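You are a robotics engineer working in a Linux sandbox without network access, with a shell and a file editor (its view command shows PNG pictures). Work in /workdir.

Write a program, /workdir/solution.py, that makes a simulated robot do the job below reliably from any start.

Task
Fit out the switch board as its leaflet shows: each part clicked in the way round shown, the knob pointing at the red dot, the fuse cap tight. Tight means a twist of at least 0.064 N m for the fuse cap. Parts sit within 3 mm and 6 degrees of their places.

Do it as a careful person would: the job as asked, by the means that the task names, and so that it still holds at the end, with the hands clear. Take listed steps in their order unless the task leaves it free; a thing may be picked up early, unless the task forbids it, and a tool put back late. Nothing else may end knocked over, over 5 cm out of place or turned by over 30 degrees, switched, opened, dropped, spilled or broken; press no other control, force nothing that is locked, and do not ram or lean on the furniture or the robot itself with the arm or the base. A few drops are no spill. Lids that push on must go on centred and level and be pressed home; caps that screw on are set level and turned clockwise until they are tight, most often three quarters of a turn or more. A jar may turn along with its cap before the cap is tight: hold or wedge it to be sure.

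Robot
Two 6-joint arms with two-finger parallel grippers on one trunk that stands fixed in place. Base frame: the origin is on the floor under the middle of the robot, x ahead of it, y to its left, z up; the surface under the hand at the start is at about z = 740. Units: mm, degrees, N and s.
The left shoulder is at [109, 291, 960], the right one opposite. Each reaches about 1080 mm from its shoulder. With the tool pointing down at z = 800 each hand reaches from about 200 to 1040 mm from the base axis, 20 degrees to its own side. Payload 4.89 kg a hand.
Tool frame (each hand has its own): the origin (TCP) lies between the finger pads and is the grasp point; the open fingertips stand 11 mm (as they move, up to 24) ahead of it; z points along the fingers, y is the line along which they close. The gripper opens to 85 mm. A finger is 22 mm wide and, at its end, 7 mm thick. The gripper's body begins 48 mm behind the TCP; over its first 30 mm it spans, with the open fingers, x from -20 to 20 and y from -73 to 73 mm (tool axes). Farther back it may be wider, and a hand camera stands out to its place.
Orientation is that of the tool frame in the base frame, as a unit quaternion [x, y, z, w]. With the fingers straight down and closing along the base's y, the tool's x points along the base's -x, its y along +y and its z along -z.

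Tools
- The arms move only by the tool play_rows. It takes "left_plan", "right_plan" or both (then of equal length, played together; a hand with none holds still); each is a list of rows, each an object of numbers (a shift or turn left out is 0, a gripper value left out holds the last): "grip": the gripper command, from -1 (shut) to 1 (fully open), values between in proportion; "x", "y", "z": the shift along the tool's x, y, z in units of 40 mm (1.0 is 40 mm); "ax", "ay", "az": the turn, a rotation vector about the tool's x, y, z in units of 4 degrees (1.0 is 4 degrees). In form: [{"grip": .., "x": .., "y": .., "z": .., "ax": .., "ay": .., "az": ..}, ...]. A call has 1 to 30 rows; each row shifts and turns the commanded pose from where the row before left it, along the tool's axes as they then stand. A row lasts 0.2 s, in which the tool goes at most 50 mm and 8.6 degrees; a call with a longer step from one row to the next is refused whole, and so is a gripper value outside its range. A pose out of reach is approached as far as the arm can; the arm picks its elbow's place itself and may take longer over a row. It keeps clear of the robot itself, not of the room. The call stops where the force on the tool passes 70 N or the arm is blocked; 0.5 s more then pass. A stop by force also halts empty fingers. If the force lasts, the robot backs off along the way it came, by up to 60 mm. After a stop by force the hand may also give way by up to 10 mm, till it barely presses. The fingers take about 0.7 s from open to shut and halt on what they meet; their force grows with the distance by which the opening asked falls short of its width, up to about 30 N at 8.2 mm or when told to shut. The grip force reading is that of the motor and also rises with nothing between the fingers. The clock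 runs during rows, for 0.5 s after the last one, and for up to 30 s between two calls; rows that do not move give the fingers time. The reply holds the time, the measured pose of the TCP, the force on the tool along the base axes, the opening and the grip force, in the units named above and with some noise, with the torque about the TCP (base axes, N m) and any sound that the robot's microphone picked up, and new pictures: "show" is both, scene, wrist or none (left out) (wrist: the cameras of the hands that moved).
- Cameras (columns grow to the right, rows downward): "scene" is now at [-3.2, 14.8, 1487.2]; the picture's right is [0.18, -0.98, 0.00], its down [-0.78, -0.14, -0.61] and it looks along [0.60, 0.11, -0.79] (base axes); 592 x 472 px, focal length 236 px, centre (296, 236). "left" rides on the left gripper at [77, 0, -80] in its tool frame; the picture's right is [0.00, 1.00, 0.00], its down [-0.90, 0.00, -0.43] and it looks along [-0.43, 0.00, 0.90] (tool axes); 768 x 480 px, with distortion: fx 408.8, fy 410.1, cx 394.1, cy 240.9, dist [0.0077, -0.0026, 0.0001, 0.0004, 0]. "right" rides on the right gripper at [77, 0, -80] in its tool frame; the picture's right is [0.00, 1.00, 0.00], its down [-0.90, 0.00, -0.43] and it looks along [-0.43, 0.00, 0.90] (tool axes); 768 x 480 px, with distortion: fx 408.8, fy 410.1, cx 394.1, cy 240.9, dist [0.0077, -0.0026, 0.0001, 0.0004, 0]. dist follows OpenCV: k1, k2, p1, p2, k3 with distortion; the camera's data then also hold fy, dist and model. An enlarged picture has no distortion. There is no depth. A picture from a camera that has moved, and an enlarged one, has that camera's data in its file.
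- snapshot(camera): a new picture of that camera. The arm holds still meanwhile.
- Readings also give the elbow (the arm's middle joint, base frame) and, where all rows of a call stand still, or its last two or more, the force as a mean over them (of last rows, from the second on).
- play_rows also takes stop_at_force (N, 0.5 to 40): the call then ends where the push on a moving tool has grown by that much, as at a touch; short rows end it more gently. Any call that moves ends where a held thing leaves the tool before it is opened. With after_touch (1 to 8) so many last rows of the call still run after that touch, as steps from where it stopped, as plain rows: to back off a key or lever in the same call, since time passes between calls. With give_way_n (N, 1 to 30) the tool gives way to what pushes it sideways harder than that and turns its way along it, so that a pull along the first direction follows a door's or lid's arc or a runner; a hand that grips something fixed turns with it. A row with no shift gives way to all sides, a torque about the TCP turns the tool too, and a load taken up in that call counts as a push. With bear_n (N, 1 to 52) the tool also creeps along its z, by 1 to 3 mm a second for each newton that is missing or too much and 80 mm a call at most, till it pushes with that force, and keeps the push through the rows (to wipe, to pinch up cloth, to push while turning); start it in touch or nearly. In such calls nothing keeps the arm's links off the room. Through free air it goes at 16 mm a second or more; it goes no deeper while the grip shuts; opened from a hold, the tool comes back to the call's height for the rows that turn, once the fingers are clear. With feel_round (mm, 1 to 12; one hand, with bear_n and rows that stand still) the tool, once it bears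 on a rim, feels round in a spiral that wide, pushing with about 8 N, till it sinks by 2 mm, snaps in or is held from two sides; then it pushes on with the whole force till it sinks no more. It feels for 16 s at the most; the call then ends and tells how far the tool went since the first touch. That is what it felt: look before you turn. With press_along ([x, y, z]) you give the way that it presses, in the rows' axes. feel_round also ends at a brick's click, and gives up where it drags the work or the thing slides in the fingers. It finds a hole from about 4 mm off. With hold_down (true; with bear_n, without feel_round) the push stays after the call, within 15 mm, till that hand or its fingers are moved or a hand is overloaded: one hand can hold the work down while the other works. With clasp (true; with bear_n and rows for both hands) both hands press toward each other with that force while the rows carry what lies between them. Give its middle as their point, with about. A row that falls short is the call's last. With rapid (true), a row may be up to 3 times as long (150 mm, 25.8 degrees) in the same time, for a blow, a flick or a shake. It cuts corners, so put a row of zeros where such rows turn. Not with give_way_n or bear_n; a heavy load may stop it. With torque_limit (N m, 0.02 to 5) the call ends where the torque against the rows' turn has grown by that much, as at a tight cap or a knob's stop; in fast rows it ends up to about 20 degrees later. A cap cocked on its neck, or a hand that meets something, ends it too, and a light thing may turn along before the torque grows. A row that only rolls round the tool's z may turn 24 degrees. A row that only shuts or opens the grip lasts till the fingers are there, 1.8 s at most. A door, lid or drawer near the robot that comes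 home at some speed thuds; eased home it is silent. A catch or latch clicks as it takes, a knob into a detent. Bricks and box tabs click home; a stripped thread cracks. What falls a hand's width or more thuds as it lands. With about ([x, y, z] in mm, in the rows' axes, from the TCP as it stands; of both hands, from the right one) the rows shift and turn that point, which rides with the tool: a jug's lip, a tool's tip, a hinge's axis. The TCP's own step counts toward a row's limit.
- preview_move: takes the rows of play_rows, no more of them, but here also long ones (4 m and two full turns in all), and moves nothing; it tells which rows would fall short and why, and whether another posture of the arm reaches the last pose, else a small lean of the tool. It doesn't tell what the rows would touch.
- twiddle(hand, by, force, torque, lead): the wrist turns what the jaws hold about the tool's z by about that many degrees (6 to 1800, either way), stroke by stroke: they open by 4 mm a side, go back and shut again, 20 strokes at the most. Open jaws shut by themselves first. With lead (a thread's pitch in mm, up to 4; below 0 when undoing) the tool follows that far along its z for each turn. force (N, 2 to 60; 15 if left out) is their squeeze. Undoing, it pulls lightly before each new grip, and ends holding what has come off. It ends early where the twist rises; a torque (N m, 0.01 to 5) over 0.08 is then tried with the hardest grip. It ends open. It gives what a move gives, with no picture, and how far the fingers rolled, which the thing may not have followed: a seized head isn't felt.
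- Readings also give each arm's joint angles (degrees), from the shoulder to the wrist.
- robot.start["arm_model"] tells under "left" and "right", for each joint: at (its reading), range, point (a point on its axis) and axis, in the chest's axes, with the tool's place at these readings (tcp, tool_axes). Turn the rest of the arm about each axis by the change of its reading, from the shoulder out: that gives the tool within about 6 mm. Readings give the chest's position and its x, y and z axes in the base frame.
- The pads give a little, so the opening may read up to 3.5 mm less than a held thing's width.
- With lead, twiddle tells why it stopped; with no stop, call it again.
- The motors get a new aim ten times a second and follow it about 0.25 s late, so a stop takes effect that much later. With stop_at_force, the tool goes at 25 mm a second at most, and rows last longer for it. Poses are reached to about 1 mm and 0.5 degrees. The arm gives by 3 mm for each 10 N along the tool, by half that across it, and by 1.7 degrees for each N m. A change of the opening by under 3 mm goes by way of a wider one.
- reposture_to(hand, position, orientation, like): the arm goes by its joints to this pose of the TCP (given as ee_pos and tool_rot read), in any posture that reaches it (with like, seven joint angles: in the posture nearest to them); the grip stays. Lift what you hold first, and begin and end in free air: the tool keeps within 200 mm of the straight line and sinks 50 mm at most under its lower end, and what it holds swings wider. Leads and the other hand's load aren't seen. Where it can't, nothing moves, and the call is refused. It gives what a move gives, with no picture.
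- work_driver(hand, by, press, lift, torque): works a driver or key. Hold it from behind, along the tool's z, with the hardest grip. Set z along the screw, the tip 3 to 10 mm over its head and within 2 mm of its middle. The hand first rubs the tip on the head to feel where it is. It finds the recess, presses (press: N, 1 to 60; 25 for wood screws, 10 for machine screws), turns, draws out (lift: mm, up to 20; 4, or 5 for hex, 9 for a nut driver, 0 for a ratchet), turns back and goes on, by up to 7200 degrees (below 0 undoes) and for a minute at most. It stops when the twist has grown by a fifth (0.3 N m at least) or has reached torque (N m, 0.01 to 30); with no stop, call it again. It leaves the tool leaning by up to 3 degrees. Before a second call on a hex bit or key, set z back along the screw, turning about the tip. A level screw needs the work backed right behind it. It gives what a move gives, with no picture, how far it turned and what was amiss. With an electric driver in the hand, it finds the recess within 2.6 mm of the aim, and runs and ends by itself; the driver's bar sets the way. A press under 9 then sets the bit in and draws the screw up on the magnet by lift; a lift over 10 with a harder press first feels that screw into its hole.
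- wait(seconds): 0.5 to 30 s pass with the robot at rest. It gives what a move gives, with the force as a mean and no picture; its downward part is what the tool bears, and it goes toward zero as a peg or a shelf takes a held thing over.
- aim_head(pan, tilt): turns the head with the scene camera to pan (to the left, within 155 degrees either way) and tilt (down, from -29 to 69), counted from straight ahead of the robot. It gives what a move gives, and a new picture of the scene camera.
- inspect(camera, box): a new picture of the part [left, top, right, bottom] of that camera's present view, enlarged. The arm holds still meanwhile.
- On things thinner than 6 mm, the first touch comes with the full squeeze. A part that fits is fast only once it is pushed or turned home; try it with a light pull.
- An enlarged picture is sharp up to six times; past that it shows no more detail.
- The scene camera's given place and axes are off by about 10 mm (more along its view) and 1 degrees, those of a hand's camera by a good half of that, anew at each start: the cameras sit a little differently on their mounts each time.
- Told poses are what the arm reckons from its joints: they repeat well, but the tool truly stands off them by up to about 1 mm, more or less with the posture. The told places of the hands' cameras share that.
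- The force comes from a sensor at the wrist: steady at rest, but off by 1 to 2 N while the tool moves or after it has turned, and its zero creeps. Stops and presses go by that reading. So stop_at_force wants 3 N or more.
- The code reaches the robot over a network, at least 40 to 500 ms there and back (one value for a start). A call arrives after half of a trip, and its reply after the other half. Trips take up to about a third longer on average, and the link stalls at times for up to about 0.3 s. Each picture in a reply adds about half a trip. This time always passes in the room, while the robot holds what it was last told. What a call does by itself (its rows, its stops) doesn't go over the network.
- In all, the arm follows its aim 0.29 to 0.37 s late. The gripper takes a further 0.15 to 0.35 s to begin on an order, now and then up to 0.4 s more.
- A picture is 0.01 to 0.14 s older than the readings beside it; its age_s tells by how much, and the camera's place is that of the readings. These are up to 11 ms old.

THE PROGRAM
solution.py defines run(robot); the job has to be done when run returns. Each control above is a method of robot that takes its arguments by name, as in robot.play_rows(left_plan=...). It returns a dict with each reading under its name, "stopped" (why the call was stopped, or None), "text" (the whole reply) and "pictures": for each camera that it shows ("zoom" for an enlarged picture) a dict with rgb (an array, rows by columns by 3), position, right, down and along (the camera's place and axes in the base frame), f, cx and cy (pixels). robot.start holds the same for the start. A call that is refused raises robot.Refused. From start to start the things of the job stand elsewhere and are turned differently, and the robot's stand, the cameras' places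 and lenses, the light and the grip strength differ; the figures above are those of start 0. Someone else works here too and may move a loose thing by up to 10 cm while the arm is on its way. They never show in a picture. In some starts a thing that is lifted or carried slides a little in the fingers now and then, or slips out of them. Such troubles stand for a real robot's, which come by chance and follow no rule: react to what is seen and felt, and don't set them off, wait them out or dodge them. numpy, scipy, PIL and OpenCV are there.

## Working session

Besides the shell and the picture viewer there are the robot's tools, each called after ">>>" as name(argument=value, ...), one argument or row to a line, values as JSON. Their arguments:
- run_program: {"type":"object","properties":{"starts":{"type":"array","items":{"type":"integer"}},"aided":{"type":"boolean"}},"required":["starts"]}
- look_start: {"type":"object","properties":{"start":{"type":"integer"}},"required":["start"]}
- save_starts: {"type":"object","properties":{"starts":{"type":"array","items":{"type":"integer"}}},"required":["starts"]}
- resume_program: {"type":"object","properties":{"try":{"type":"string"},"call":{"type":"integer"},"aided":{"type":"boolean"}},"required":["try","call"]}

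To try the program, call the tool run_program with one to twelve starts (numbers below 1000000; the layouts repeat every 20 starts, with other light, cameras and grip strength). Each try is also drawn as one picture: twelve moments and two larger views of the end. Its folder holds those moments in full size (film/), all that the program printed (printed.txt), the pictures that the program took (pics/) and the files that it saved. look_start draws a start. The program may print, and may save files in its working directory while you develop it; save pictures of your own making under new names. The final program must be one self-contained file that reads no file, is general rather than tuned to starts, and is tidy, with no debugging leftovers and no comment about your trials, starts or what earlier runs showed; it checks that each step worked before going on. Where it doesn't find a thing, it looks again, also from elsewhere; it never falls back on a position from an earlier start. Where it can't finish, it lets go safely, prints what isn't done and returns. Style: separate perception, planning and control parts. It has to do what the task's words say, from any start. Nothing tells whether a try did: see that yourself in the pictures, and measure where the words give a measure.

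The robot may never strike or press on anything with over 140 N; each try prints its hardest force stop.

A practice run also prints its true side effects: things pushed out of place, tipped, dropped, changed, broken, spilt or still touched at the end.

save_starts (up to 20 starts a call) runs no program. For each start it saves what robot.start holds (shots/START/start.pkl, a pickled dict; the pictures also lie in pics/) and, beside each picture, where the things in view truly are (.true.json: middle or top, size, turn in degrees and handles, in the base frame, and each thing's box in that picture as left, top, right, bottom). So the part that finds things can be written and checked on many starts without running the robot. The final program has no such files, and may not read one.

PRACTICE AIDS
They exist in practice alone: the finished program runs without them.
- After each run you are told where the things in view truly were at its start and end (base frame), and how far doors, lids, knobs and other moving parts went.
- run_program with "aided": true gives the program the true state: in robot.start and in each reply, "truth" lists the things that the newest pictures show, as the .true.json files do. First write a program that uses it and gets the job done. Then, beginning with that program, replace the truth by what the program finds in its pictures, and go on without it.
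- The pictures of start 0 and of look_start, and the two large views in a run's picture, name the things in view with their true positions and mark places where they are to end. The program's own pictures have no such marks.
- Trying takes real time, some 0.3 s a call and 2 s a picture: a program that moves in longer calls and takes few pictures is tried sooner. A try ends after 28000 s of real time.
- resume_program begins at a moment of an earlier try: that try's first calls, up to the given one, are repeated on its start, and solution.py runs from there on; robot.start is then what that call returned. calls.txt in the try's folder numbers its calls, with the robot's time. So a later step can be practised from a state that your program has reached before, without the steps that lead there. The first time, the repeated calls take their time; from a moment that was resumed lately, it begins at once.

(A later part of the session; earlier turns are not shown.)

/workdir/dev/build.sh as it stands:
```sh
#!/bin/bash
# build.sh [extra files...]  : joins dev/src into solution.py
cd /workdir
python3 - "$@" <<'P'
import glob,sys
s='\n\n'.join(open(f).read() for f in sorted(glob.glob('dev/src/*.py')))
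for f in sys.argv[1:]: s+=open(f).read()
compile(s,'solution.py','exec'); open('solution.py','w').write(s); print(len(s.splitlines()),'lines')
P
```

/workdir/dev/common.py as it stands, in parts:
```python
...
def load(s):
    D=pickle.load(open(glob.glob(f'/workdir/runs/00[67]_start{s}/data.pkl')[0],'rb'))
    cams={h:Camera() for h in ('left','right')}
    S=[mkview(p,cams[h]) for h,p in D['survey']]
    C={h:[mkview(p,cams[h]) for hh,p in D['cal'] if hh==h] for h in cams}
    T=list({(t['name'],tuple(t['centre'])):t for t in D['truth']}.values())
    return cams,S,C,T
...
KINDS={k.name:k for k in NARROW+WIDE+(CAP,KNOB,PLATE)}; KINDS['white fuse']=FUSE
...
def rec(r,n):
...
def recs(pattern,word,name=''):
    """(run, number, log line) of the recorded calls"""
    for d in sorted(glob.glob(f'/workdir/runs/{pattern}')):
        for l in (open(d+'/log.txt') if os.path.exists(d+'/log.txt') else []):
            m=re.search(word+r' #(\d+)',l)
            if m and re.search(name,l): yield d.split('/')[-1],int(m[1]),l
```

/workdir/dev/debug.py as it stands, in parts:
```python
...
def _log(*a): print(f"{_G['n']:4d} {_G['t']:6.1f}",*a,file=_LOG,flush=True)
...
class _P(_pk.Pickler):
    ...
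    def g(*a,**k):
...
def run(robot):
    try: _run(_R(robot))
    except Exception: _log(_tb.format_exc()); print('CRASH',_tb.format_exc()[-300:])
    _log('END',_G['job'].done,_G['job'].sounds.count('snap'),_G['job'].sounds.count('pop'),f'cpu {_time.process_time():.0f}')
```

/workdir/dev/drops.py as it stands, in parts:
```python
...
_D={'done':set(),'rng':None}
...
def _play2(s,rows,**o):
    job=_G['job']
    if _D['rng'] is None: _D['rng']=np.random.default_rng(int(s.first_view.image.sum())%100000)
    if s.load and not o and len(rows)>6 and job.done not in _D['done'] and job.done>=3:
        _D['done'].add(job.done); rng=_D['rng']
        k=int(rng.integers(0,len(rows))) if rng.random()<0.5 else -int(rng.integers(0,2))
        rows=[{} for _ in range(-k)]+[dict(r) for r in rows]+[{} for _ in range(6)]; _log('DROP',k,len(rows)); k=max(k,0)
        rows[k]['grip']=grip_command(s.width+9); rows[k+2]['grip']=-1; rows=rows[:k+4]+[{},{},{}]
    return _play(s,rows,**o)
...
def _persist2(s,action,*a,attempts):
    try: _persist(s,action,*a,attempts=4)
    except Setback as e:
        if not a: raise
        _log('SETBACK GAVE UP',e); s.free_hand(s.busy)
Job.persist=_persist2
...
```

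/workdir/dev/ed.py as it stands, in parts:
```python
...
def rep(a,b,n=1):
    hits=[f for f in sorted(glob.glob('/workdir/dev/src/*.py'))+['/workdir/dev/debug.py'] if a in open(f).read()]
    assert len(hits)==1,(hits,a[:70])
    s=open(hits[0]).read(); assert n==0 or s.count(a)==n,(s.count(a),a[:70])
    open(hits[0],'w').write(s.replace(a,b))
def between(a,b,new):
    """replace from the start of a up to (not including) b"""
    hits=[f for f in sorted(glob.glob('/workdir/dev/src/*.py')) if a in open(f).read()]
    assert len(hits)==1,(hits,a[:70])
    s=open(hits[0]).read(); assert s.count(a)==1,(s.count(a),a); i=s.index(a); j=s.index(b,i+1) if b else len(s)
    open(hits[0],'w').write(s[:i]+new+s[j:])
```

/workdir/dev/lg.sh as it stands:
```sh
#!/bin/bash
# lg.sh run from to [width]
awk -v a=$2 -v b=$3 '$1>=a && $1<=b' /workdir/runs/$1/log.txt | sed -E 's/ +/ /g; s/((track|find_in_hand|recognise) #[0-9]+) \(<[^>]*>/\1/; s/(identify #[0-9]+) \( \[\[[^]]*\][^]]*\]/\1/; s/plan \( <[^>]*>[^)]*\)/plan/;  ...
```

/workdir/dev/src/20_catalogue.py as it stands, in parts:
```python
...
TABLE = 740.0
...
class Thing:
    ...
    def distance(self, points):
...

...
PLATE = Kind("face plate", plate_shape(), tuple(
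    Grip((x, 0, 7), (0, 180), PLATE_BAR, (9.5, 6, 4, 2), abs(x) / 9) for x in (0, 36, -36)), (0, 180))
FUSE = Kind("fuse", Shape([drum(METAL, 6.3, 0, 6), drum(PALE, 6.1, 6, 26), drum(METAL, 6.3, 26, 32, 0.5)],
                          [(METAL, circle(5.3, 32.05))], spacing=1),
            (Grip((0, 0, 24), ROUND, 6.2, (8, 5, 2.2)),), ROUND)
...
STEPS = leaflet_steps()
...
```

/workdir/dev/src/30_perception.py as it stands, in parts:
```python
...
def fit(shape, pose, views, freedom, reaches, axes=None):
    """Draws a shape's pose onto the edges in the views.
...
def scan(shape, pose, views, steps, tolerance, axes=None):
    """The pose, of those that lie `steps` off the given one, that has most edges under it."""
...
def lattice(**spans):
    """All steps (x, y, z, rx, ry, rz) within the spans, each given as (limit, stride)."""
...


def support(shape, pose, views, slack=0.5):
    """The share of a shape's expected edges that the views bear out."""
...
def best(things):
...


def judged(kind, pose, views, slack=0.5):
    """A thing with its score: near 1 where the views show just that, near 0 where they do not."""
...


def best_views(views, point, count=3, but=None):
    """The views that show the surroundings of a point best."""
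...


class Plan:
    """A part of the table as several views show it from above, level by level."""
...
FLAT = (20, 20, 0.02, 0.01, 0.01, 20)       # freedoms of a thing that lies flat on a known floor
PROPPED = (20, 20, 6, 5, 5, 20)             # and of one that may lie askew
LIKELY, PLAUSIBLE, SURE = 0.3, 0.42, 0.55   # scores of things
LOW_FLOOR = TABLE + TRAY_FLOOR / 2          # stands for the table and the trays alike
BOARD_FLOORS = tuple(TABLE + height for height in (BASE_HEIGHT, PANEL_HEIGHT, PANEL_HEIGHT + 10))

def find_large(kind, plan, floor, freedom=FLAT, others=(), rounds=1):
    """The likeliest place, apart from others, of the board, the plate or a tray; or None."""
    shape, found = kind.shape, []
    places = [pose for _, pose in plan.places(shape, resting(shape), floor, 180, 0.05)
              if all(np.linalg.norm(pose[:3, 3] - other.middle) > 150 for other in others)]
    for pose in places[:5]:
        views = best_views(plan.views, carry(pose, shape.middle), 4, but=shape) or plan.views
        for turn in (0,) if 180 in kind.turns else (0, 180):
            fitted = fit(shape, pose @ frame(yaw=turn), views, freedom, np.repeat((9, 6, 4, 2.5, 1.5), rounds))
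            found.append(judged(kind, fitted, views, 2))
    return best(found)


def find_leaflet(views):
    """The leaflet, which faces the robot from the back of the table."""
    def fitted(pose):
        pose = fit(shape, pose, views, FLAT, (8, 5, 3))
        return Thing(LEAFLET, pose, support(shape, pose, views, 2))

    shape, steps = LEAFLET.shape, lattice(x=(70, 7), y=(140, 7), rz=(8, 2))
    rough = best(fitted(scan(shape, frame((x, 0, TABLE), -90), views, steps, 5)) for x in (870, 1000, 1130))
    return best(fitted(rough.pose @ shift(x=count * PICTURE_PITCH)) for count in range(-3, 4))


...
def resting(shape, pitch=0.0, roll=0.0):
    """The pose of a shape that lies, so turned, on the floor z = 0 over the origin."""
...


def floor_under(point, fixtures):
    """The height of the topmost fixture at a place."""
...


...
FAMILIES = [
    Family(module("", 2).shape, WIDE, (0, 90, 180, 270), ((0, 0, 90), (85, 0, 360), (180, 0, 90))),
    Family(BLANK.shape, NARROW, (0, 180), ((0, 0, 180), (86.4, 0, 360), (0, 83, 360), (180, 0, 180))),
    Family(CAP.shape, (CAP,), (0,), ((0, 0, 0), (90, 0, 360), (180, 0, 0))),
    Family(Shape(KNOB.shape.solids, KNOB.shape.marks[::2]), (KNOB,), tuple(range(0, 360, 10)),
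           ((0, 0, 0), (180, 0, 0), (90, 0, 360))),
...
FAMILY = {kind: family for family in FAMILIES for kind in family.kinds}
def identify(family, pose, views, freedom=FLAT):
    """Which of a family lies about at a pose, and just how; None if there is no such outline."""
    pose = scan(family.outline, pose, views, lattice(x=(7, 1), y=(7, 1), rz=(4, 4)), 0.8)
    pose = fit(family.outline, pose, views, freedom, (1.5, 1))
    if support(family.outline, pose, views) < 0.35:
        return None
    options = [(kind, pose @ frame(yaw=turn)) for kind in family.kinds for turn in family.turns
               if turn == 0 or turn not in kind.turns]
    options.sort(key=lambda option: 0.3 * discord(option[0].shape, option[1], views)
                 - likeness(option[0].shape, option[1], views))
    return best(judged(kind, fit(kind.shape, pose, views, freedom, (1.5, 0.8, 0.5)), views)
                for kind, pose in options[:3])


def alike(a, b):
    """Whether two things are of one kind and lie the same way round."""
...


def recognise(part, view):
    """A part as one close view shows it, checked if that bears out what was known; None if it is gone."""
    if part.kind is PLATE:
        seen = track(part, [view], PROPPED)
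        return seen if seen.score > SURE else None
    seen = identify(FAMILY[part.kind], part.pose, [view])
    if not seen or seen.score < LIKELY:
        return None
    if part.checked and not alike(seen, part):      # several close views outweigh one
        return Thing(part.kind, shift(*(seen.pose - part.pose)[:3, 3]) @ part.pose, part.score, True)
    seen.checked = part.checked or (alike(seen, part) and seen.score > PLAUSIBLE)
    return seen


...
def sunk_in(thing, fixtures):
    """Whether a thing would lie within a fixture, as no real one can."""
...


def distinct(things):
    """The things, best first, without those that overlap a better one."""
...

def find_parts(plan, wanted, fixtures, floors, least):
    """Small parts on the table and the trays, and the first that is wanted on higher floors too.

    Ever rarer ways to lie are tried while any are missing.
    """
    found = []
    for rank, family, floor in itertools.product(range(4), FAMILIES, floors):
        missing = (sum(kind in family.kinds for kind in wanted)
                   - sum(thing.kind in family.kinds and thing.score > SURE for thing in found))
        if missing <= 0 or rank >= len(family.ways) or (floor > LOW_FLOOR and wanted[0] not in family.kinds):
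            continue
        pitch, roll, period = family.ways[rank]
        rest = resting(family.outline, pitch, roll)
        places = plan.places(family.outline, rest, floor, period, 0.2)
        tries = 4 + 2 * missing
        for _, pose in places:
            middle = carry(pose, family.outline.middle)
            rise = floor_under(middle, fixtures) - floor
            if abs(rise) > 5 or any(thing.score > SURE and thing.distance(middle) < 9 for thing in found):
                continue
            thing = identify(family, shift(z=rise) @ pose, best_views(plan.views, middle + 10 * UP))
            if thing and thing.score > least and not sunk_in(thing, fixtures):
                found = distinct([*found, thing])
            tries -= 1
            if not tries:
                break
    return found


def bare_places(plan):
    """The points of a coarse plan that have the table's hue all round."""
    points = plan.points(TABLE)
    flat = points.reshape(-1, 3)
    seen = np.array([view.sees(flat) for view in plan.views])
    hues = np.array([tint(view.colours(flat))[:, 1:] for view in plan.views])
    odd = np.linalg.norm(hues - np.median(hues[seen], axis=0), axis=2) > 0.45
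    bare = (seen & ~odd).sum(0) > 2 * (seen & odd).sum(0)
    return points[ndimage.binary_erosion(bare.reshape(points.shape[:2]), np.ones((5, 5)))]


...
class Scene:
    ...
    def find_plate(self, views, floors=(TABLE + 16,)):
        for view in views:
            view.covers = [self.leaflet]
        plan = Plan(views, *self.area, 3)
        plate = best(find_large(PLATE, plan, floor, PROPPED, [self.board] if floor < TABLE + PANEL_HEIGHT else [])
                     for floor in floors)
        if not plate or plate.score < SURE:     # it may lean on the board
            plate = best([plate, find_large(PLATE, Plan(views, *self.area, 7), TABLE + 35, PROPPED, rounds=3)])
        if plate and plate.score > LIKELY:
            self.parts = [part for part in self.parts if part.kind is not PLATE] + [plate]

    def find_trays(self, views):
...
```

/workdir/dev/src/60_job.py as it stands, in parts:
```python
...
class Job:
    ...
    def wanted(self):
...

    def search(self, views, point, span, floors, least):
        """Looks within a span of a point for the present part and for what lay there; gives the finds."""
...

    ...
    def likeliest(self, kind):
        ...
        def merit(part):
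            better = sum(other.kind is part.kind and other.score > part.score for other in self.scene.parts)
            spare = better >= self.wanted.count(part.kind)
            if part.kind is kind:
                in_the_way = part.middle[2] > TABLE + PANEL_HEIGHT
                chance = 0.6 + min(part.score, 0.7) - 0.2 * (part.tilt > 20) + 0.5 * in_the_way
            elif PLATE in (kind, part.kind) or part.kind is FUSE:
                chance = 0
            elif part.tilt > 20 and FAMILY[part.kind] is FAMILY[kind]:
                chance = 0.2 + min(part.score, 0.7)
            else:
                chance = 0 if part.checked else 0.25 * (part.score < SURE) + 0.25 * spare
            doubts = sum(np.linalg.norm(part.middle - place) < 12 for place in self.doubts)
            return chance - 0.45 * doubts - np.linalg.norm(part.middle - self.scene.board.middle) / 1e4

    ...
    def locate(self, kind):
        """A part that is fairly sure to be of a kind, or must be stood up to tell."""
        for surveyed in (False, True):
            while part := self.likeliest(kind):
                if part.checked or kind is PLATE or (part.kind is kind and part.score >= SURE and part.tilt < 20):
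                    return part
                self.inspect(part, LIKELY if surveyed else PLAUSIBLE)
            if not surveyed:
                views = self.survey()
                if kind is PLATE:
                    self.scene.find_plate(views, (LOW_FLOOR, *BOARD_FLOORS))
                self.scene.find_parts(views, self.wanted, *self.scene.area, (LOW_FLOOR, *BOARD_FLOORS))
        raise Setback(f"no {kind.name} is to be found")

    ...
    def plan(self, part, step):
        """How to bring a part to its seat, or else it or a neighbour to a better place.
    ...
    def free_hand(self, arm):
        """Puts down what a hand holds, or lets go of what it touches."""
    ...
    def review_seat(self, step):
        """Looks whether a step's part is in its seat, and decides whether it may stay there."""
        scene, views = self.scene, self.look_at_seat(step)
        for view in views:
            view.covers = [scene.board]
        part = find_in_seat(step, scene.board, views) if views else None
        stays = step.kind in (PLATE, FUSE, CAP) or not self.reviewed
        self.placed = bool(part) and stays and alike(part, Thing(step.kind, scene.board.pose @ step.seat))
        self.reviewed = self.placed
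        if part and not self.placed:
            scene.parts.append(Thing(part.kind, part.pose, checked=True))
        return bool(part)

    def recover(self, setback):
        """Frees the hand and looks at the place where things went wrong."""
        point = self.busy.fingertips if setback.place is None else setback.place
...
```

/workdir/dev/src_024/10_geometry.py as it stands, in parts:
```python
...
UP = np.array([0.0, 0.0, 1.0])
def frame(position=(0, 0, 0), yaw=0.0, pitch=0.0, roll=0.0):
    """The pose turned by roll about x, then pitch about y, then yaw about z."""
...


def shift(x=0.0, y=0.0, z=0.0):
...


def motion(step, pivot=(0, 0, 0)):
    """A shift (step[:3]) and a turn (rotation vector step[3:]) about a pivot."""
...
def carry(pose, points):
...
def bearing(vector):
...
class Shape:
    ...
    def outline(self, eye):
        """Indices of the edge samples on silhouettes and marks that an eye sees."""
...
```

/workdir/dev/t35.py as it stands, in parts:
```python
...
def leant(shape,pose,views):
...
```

View /workdir/dev/m.png

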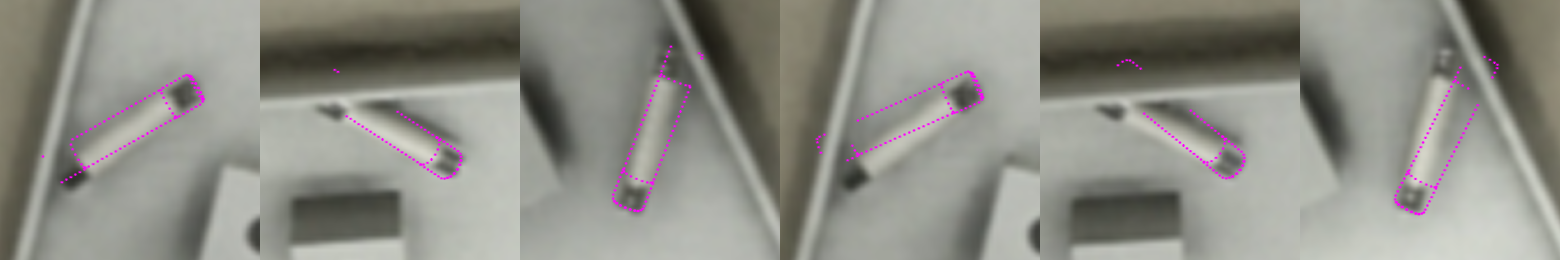

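```bash
cd /workdir && cp -r dev/src dev/src_031 && cat > /tmp/e.py <<'E'
exec(open('dev/ed.py').read())
rep('''PROPPED = (20, 20, 6, 5, 5, 20)             # and of one that may lie askew
''','''PROPPED = (20, 20, 6, 5, 5, 20)             # of one that lies nearly so
ASKEW = (20, 20, 20, 30, 30, 30)            # and of one that has fallen anyhow
''')
between('def find_large(','def find_leaflet(','''def leant(shape, pose, views):
    """A level pose, tipped about its top whichever way brings the most edges under it."""
    top = np.r_[carry(pose, shape.middle)[:2], carry(pose, shape.corners)[:, 2].max()]
    coarse = max(1, shape.radius / 60)
    steps, reaches = coarse * lattice(x=(8, 2), y=(8, 2), z=(12, 3)), coarse * np.array([4, 4, 3, 2, 1.5, 1])
    starts = [motion(np.r_[0, 0, 0, angle * axis], top) @ pose
              for axis in pose[:3, :3].T if abs(axis[2]) < 0.7 for angle in (25, -25)]
    poses = [fit(shape, scan(shape, start, views, steps, 1.5 * coarse), views, ASKEW, reaches)
             for start in (pose, *starts)]
    return max(poses, key=lambda pose: support(shape, pose, views, coarse / 2))


def find_large(kind, plan, floor, freedom=FLAT, others=()):
    """The likeliest place, apart from others, of the board, the plate or a tray; or None."""
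    def fitted(pose, reaches):
        return judged(kind, fit(shape, pose, views_of(pose), freedom, reaches), views_of(pose), 2)

    def views_of(pose):
        return best_views(plan.views, carry(pose, shape.middle), 4, but=shape) or plan.views

    shape = kind.shape
    places = [pose for _, pose in plan.places(shape, resting(shape), floor, 180, 0.05)
              if all(np.linalg.norm(pose[:3, 3] - other.middle) > 150 for other in others)][:5]
    if freedom is ASKEW:
        places = [leant(shape, pose, views_of(pose)) for pose in places]
    rough = best(fitted(pose @ frame(yaw=turn), (9, 6, 4, 2.5, 1.5))
                 for pose in places for turn in ((0,) if 180 in kind.turns else (0, 180)))
    if not rough:
        return None
    slid = scan(shape, rough.pose, views_of(rough.pose), lattice(x=(36, 2), y=(36, 2)), 1.5)
    return best([rough, fitted(slid, (4, 2.5, 1.5))])


''')
rep('''            plate = best([plate, find_large(PLATE, Plan(views, *self.area, 7), TABLE + 35, PROPPED, rounds=3)])''',
'''            plate = best([plate, find_large(PLATE, Plan(views, *self.area, 7), TABLE + 38, ASKEW)])''')
rep('''    pose = scan(family.outline, pose, views, lattice(x=(7, 1), y=(7, 1), rz=(4, 4)), 0.8)
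''','''    turns = (16 if FUSE in family.kinds else 4, 4)
    pose = scan(family.outline, pose, views, lattice(x=(7, 1), y=(7, 1), rz=turns), 0.8)
''')
between('def find_parts(plan','def bare_places(','''def candidates(plan, family, way, floor, fixtures, found):
    """Poses, likeliest first, where one more part may lie a given way on a floor; with their views."""
    pitch, roll, period = way
    for _, pose in plan.places(family.outline, resting(family.outline, pitch, roll), floor, period, 0.12):
        middle = carry(pose, family.outline.middle)
        rise = floor_under(middle, fixtures) - floor
        if abs(rise) <= 5 and not any(thing.score > SURE and thing.distance(middle) < 9 for thing in found):
            yield shift(z=rise) @ pose, best_views(plan.views, middle + 10 * UP)


def find_parts(plan, wanted, fixtures, floors, least):
    """Small parts on the table and the trays, and the first that is wanted on higher floors too.

    Ever rarer ways to lie are tried while any are missing.
    """
    def missing(family):
        return (sum(kind in family.kinds for kind in wanted)
                - sum(thing.kind in family.kinds and thing.score > SURE for thing in found))

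    found, first = [], FAMILY.get(wanted[0])
    for rank, family, floor in itertools.product(range(4), FAMILIES, floors):
        if missing(family) > 0 and rank < len(family.ways) and (floor <= LOW_FLOOR or family is first):
            places = candidates(plan, family, family.ways[rank], floor, fixtures, found)
            for pose, views in itertools.islice(places, 4 + 2 * missing(family)):
                thing = identify(family, pose, views)
                if thing and thing.score > least and not sunk_in(thing, fixtures):
                    found[:] = distinct([*found, thing])
    if first and missing(first) > 0:
        return distinct(filter(None, [*found, find_askew(plan, first, fixtures, floors, found)]))
    return found


def find_askew(plan, family, fixtures, floors, found):
    """One more part, which leans on something or is stuck in a slot; or None."""
    things = [identify(family, leant(family.outline, pose, views), views, ASKEW)
              for way, floor in itertools.product(family.ways, floors)
              for pose, views in itertools.islice(candidates(plan, family, way, floor, fixtures, found), 2)]
    return best(thing for thing in things if thing and thing.score > SURE and thing.middle[2] > TABLE
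                and all(fixture.distance(thing.middle + 4 * UP) > 0 for fixture in fixtures))


''')
rep('''    if not seen or seen.score < LIKELY:
        return None
    if part.checked and not alike''','''    if not seen or seen.score < (LIKELY / 2 if part.checked and part.tilt > 20 else LIKELY):
        return None
    if part.checked and not alike''')
rep("(part.kind is kind and part.score >= SURE and part.tilt < 20)","(part.kind is kind and part.score >= SURE and part.tilt < 5)")
rep('''        if part and not self.placed:
            scene.parts.append(Thing(part.kind, part.pose, checked=True))
        return bool(part)
''','''        if part and not self.placed:
            scene.parts.append(Thing(part.kind, part.pose, checked=True))
        if views and not part and step.kind is not PLATE:
            return bool(self.search(views, seated.middle, 70, BOARD_FLOORS, SURE))
        return bool(part)
''')
rep('''        self.placed = bool(part) and stays and alike(part, Thing(step.kind, scene.board.pose @ step.seat))
''','''        seated = Thing(step.kind, scene.board.pose @ step.seat)
        self.placed = bool(part) and stays and alike(part, seated)
''')
rep('''        """Looks whether a step's part is in its seat, and decides whether it may stay there."""''','''        """Looks whether a step's part is in or by its seat, and decides whether it may stay there."""''')
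E
cat dev/ed.py; python3 /tmp/e.py; grep -n "def find_leaflet\|def bare_places" dev/src/*.py
cat > dev/t37.py <<'E'
exec(open('/workdir/dev/common.py').read())
for r,n,name,c,yaw,tilt,new in pickle.load(open('/tmp/dropped.pkl','rb')):
    if not new: continue
    A=rec(r,n); t0=time.time(); found=A[0].find_parts(*A[1:]); T=[g for v in A[1] for g in v.truth if 'size' in g]
    ghosts=[(t.kind.name,round(t.score,2),round(t.tilt),t.middle.round()) for t in found if min(np.linalg.norm(t.middle-g['centre']) for g in T)>10]
    print(r,n,name,tilt,[(t.kind.name,round(t.score,2),round(t.tilt),round(np.linalg.norm(t.middle-c))) for t in found if np.linalg.norm(t.middle-c)<=10],f'{time.time()-t0:.0f}s',ghosts or '',flush=True)
E
cat > dev/t38.py <<'E'
exec(open('/workdir/dev/common.py').read())
for r,n,l in recs('0[23][14]*','find_plate'):
    A=rec(r,n); G=[g for v in A[1] for g in v.truth if g['name']=='face plate']
    if not G or G[-1]['tilt']<4: continue
    t0=time.time(); sc=A[0]; sc.parts=[p for p in sc.parts if p.kind is not PLATE]; sc.find_plate(*A[1:])
    print(r,n,G[-1]['tilt'],[(round(t.score,2),round(t.tilt),(t.middle-G[-1]['centre']).round()) for t in sc.parts if t.kind is PLATE],f'{time.time()-t0:.0f}s',flush=True)
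E
(python3 dev/t38.py > /tmp/t38.txt 2>&1 &) ; python3 dev/t37.py | sed 's/np.float64//g; s/array//g'; sed 's/np.float64//g; s/array//g' /tmp/t38.txt
```

```text
import glob
def rep(a,b,n=1):
    hits=[f for f in sorted(glob.glob('/workdir/dev/src/*.py'))+['/workdir/dev/debug.py'] if a in open(f).read()]
    assert len(hits)==1,(hits,a[:70])
    s=open(hits[0]).read(); assert n==0 or s.count(a)==n,(s.count(a),a[:70])
    open(hits[0],'w').write(s.replace(a,b))
def between(a,b,new):
    """replace from the start of a up to (not including) b"""
    hits=[f for f in sorted(glob.glob('/workdir/dev/src/*.py')) if a in open(f).read()]
    assert len(hits)==1,(hits,a[:70])
    s=open(hits[0]).read(); assert s.count(a)==1,(s.count(a),a); i=s.index(a); j=s.index(b,i+1) if b else len(s)
    open(hits[0],'w').write(s[:i]+new+s[j:])
dev/src/30_perception.py:433:def find_leaflet(views):
dev/src/30_perception.py:609:def bare_places(plan):
Still running in the background as job /tmp/bash_jobs.1000/aa5a6ba31da3 (pid 7317).
```

```bash
tail -n +15 /tmp/bash_jobs.1000/aa5a6ba31da3/stdout | cut -c1-200; cat /tmp/bash_jobs.1000/aa5a6ba31da3/stderr
```

```text
024_start40 42 power switch 86 [('power switch', (0.82), 86, 1)] 40s [('blank module', (0.31), 180, ([657., 154., 776.]))]
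024_start40 50 blank module 86 [('blank module', (0.7), 86, 0)] 2s 
024_start40 53 blank module 86 [('blank module', (0.74), 86, 1)] 5s 
024_start40 55 blank module 86 [('blank module', (0.75), 86, 1)] 5s 
024_start40 57 blank module 86 [('blank module', (0.66), 86, 1)] 6s 
024_start40 65 socket module 83 [('socket module', (0.74), 85, 1)] 13s 
024_start41 24 fan regulator 29 [('fan regulator', (1.0), 26, 1)] 40s 
024_start42 23 fan regulator 83 [('fan regulator', (0.8), 85, 1)] 14s 
024_start42 78 fuse cap 180 [('fuse cap', (0.43), 180, 1)] 14s 
024_start43 19 light switch 30 [] 63s 
024_start43 27 indicator lamp 86 [('indicator lamp', (0.89), 86, 0)] 11s 
024_start45 18 light switch 86 [('light switch', (0.61), 86, 1)] 8s 
024_start45 21 light switch 86 [('light switch', (0.61), 86, 1)] 6s 
024_start45 29 fan regulator 86 [('fan regulator', (0.82), 85, 1)] 47s 
024_start45 43 fuse holder 86 [('indicator lamp', (0.61), 86, 2)] 36s 
024_start47 36 indicator lamp 86 [('indicator lamp', (0.48), 86, 1)] 54s 
024_start47 39 indicator lamp 86 [('indicator lamp', (0.64), 86, 1)] 6s 
024_start47 58 blank module 84 [] 58s [('blank module', (0.69), 12, ([726., -13., 799.]))]
029_start51 7 light switch 86 [('light switch', (0.56), 86, 1)] 19s 
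029_start54 23 indicator lamp 86 [('indicator lamp', (0.61), 86, 1)] 7s 
029_start54 25 indicator lamp 86 [('indicator lamp', (0.63), 86, 1)] 14s 
029_start59 7 light switch 86 [('light switch', (0.97), 86, 0)] 22s [('fuse cap', (0.4), 0, ([ 696., -503.,  749.]))]
031_start40 18 light switch 86 [('light switch', (1.01), 86, 1)] 7s 
031_start40 37 indicator lamp 160 [('light switch', (0.74), 160, 1)] 58s [('blank module', (0.39), 0, ([488.,  42., 823.]))]
031_start40 60 power switch 86 [('power switch', (0.81), 86, 0)] 43s 
031_start40 68 blank module 86 [('blank module', (0.66), 86, 1)] 11s 
031_start40 72 blank module 180 [('light switch', (0.74), 180, 2)] 43s 
031_start40 75 blank module 86 [('blank module', (0.73), 86, 1)] 6s 
031_start40 85 socket module 180 [('socket module', (0.7), 180, 1)] 33s 
031_start40 125 fuse cap 90 [('fuse cap', (0.31), 90, 1)] 9s [('fuse', 0.55, 0, ([ 549., -225.,  760.]))]
031_start41 26 fan regulator 30 [('fan regulator', (1.03), 31, 2)] 38s 
031_start41 29 indicator lamp 154 [('light switch', (0.79), 155, 1)] 20s 
031_start41 37 fuse holder 86 [('indicator lamp', (0.64), 86, 2)] 12s 
031_start42 18 light switch 86 [('light switch', (0.74), 86, 1)] 15s 
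031_start42 26 fan regulator 86 [('socket module', (0.76), 85, 4)] 14s 
031_start42 39 fuse holder 86 [('light switch', (0.66), 86, 1)] 9s 
031_start42 96 fuse cap 180 [('fuse cap', (0.4), 180, 1)] 14s 
031_start42 101 fuse cap 88 [('fuse cap', (0.55), 90, 1)] 4s 
031_start43 31 light switch 30 [('light switch', (0.81), 30, 1)] 50s 
031_start43 41 indicator lamp 83 [('indicator lamp', (0.96), 83, 1)] 13s 
031_start43 80 white fuse 90 [('fuse', (0.6), 102, 3)] 4s 
024_start42 62 24 [((0.71), 24, ([-1., -0., -1.]))] 9s
024_start42 63 24 [((0.66), 24, ([-1.,  0., -1.]))] 9s
024_start42 67 24 [((0.7), 24, ([-1., -0., -1.]))] 8s
024_start42 68 24 [((0.63), 24, ([-1.,  0., -1.]))] 8s
024_start43 72 5 [((0.62), 3, ([1., 1., 1.]))] 5s
031_start42 73 29 [((0.71), 29, ([-1., -1., -1.]))] 8s
031_start42 74 29 [((0.69), 29, ([-1., -1., -0.]))] 8s
```

```bash
cd /workdir && cat > /tmp/e.py <<'E'
exec(open('dev/ed.py').read())
rep('''    return best(thing for thing in things if thing and thing.score > SURE and thing.middle[2] > TABLE
                and all(fixture.distance(thing.middle + 4 * UP) > 0 for fixture in fixtures))
''','''    part = best(thing for thing in things if thing and thing.middle[2] > TABLE
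                and all(fixture.distance(thing.middle + 4 * UP) > 0 for fixture in fixtures))
    if part:
        part.score -= 0.15      # so free a fit flatters
    return part if part and part.score > SURE else None
''')
E
python3 /tmp/e.py; cat > dev/t39.py <<'E'
exec(open('/workdir/dev/common.py').read())
import cProfile,pstats
A=rec('031_start43',80); print([(t.kind.name,t.score,t.tilt,t.middle,bearing(t.pose[:3,2])) for t in A[0].find_parts(*A[1:])])
A=rec('031_start40',60)
cProfile.run('A[0].find_parts(*A[1:])','/tmp/p'); pstats.Stats('/tmp/p').sort_stats('cumtime').print_stats(22)
E
python3 dev/t39.py | cut -c1-330 | sed 's#/workdir/dev/src/##'
```

```text
[('regulator knob', np.float64(0.8988124089785131), np.float64(5.3222361842418495e-05), array([ 483.38, -237.93,  747.49]), np.float64(77.79397805161756)), ('fuse cap', np.float64(0.6326422088033672), np.float64(9.930602388923826e-05), array([ 551.61, -340.74,  753.  ]), np.float64(64.93937195626917)), ('fuse', np.float64(0.5251
Wed Dec 23 06:38:23 2026    /tmp/p

         11956022 function calls (11930647 primitive calls) in 48.307 seconds

   Ordered by: cumulative time
   List reduced from 338 to 22 due to restriction <22>

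   ncalls  tottime  percall  cumtime  percall filename:lineno(function)
        1    0.000    0.000   48.307   48.307 {built-in method builtins.exec}
        1    0.000    0.000   48.307   48.307 <string>:1(<module>)
        1    0.000    0.000   48.307   48.307 30_perception.py:751(find_parts)
        1    0.001    0.001   48.306   48.306 30_perception.py:578(find_parts)
       96    0.027    0.000   25.242    0.263 30_perception.py:496(identify)
     9104    0.402    0.000   22.193    0.002 30_perception.py:58(sees)
        1    0.001    0.001   21.787   21.787 30_perception.py:600(find_askew)
   486794   11.732    0.000   20.921    0.000 10_geometry.py:127(hides)
    54333    0.306    0.000   18.560    0.000 10_geometry.py:214(hides)
    45520    0.059    0.000   18.072    0.000 20_catalogue.py:60(hides)
      129    0.019    0.000   14.860    0.115 30_perception.py:568(candidates)
       33    0.247    0.007   13.801    0.418 30_perception.py:359(places)
13545/7427    0.008    0.000   13.102    0.002 {built-in method builtins.max}
       80    0.000    0.000   12.532    0.157 30_perception.py:306(best)
      316    0.002    0.000   12.524    0.040 30_perception.py:507(<genexpr>)
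     3950    0.045    0.000   11.730    0.003 30_perception.py:255(visible_spots)
     4830    0.106    0.000   11.630    0.002 30_perception.py:119(visible_outline)
  1265359   10.934    0.000   10.934    0.000 {method 'reduce' of 'numpy.ufunc' objects}
     1233   10.366    0.008   10.366    0.008 {matchTemplate}
      453    0.293    0.001    9.828    0.022 30_perception.py:145(fit)
       79    0.001    0.000    8.272    0.105 {method 'sort' of 'list' objects}
      632    0.004    0.000    8.272    0.013 30_perception.py:505(<lambda>)
```

```bash
cd /workdir && cat > /tmp/e.py <<'E'
exec(open('dev/ed.py').read())
rep('''    if first and missing(first) > 0:
''','''    if first and not any(thing.score > SURE and may_be(thing, wanted[0]) for thing in found):
''')
rep('''def recognise(part, view):''','''def may_be(thing, kind):
    """Whether a small part is of a kind, or may prove to be once it is stood up."""
    return thing.kind is kind or (thing.tilt > 20 and FAMILY[thing.kind] is FAMILY[kind])


def recognise(part, view):''')
rep('''            elif part.tilt > 20 and FAMILY[part.kind] is FAMILY[kind]:''','''            elif may_be(part, kind):''')
E
python3 /tmp/e.py; cat > dev/t40.py <<'E'
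exec(open('/workdir/dev/common.py').read())
for i,(r,n,l) in enumerate(recs('0[23][189]*','find_trays')):
    if i%2!=int(sys.argv[1]) or r<'028': continue
    sc,views=rec(r,n); t0=time.time(); sc.parts=[]; sc.find_plate(views); sc.find_trays(views); t1=time.time()
    F=sc.find_parts(views,[s.kind for s in STEPS],*sc.area)
    T=list({(g['name'],tuple(g['centre'])):g for v in views for g in v.truth if g['name'] in KINDS}.values())
    f=[g for g in T if g['name']=='white fuse'][0]; d=[(t.middle-f['centre']).round(1)[:2] for t in F if t.kind is FUSE]
    miss=[g['name'] for g in T if not any(t.kind is KINDS[g['name']] and np.linalg.norm(t.middle-g['centre'])<8 for t in sc.parts)]
    ghost=[(t.kind.name,round(t.score,2),round(t.tilt)) for t in sc.parts if not any(np.linalg.norm(t.middle-g['centre'])<8 for g in T)]
    print(r,d,[round(t.score,2) for t in sc.trays],miss or '',ghost or '',f'{t1-t0:.0f}+{time.time()-t1:.0f}s',flush=True)
E
(python3 dev/t40.py 0 > /tmp/a.txt 2>&1 & python3 dev/t40.py 1 > /tmp/b.txt 2>&1; wait); sort /tmp/a.txt /tmp/b.txt | sed 's/np.float64//g; s/array//g'
```

```text
028_start46 [([ 0.8, -0.8])] [(0.79), (0.84)]  [('fuse cap', (0.34), 0)] 6+17s
028_start49 [([-0.5,  0.6])] [(0.77), (0.71)]   5+17s
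028_start50 [([-0.3,  0.4])] [(0.78), (0.76)]  [('blank module', (0.36), 0)] 7+16s
028_start52 [([-0.7,  0.5])] [(0.76), (0.79)]  [('blank module', (0.48), 0), ('blank module', (0.31), 0)] 7+27s
028_start53 [([0.4, 0.6])] [(0.83), (0.86)]  [('fuse cap', (0.33), 0)] 6+17s
028_start55 [([0.3, 0.2])] [(0.83), (0.82)]   6+26s
028_start57 [([ 1.1, -0.7])] [(0.78), (0.79)]   6+19s
028_start58 [([ 0.4, -0.5])] [(0.82), (0.82)]  [('blank module', (0.36), 0), ('fuse cap', (0.36), 0), ('fuse cap', (0.31), 0)] 6+18s
029_start44 [([-1.6,  1.2])] [(0.73), (0.68)]  [('fuse cap', (0.4), 0), ('fuse cap', (0.32), 0)] 7+16s
029_start48 [([1. , 0.3])] [(0.73), (0.76)]   6+14s
029_start51 [([-0.2, -0.8])] [(0.81), (0.71)]   7+20s
029_start54 [([0.9, 0.1])] [(0.69), (0.8)]   7+32s
029_start56 [([-1.4,  0.2])] [(0.72), (0.78)]   6+27s
029_start57 [([ 1. , -0.8])] [(0.78), (0.82)]   7+17s
029_start59 [([ 0.1, -0.4])] [(0.86), (0.74)]  [('fuse cap', (0.4), 0)] 7+23s
029_start60 [([-2.6, -0.3])] [(0.82), (0.66)]   7+18s
029_start61 [([ 0.3, -0.2])] [(0.77), (0.78)]   7+18s
029_start62 [([-1.7,  0.1])] [(0.85), (0.65)]  [('blank module', (0.36), 0), ('fuse cap', (0.33), 0), ('fuse cap', (0.31), 0)] 7+30s
029_start63 [([2.6, 1.5])] [(0.8), (0.69)]   7+17s
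029_start65 [([0.5, 0.3])] [(0.8), (0.81)]   6+16s
031_start40 [([-1.3, -0.5])] [(0.83), (0.7)]  [('fuse cap', (0.32), 0)] 6+18s
031_start41 [([1.3, 0.4])] [(0.75), (0.77)]   6+16s
031_start42 [([-1.4, -0.3])] [(0.85), (0.63)]   6+17s
031_start43 [([ 0.5, -1.5])] [(0.8), (0.74)]   7+17s
```

```bash
cd /workdir && dev/lg.sh 031_start41 556 573 200; cat > /tmp/e.py <<'E'
s=open('dev/drops.py').read()
s=s.replace("job.done>=3:","job.done>=3 and not _D.get('off'):").replace("attempts=4)","attempts=6)").replace("_log('SETBACK GAVE UP',e); s.free_hand(s.busy)","_log('SETBACK GAVE UP',e); raise").replace("rng.random()<0.5","rng.random()<0.75").replace("int(rng.integers(0,len(rows))) if","int(rng.integers(0,len(rows)-3)) if")
open('dev/drops.py','w').write(s)
E
python3 /tmp/e.py; dev/build.sh dev/debug.py dev/drops.py
```

```text
558 track #77 (v164 v162 v163)) -> <P [677.3 5.3 740.1] y-93.3 t0.0 s0.51> TRUE P d[ 0.3 -0.7 10.1] y-93.0 t0 
558 confirm_board (<P [678. 6.4 740. ] y-93.2 t0.0 s0.63> (v164 v162 v163)) -> None 
558 find_in_seat #78 (face plate <P [678. 6.4 740. ] y-93.2 t0.0 s0.63> (v162 v163 v164)) -> <face plate [678.4 6.3 804.6] y-93.4 t1.0 s0.58> TRUE face plate d[ 1.4 -0.6 0.1] y-93.0 t5 
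558 >> fit_part ( face plate)
562 feel (L [[678. 6.4 822.3] y86.8 t0.0] 15.00) -> True at [ 0.1 -0.1 15.7] [-0.1 -0.1 -0.3] F[-0.6, -0.7, 1.4] 
563 rub (L) -> None 
565 feel (L [[678. 6.4 822.3] y86.8 t0.0] 15.00) -> True at [-1.2 -0.3 15.7] [-0.3 0.5 -0.3] F[-0.1, -1.1, 1.6] 
566 ! play_rows ['stops so far: 1, the hardest at 70 N', 'stopped in row 26 (left hand): the force on the tool passed its limit at 70 N (the readings are from after the stop); the commanded pose is no
566 rub (L) -> None 
567 ! play_rows ['stops so far: 1, the hardest at 70 N']
568 ! play_rows ['stops so far: 1, the hardest at 70 N']
568 feel (L [[678. 6.4 818.6] y86.8 t0.0] 22.50) -> True at [ 0.6 0.3 19.6] [-0.1 -0.4 0.1] F[-1.6, 0.6, 3.1] 
569 ! play_rows ['stops so far: 1, the hardest at 70 N']
569 rub (L) -> None 
570 ! play_rows ['stops so far: 1, the hardest at 70 N']
571 ! play_rows ['stops so far: 1, the hardest at 70 N']
571 feel (L [[678. 6.4 818.6] y86.8 t0.0] 22.50) -> True at [-0.1 0.2 19.5] [-0.3 -0.2 0.1] F[-1.2, 0.3, 3.4] 
572 ! play_rows ['stops so far: 1, the hardest at 70 N']
572 rub (L) -> None 
573 ! play_rows ['stops so far: 1, the hardest at 70 N']
573 press ( L face plate) -> 8.28 
573 SETBACK the face plate does not sit in its place
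573 SETBACK GAVE UP the face plate does not sit in its place
2254 lines
```

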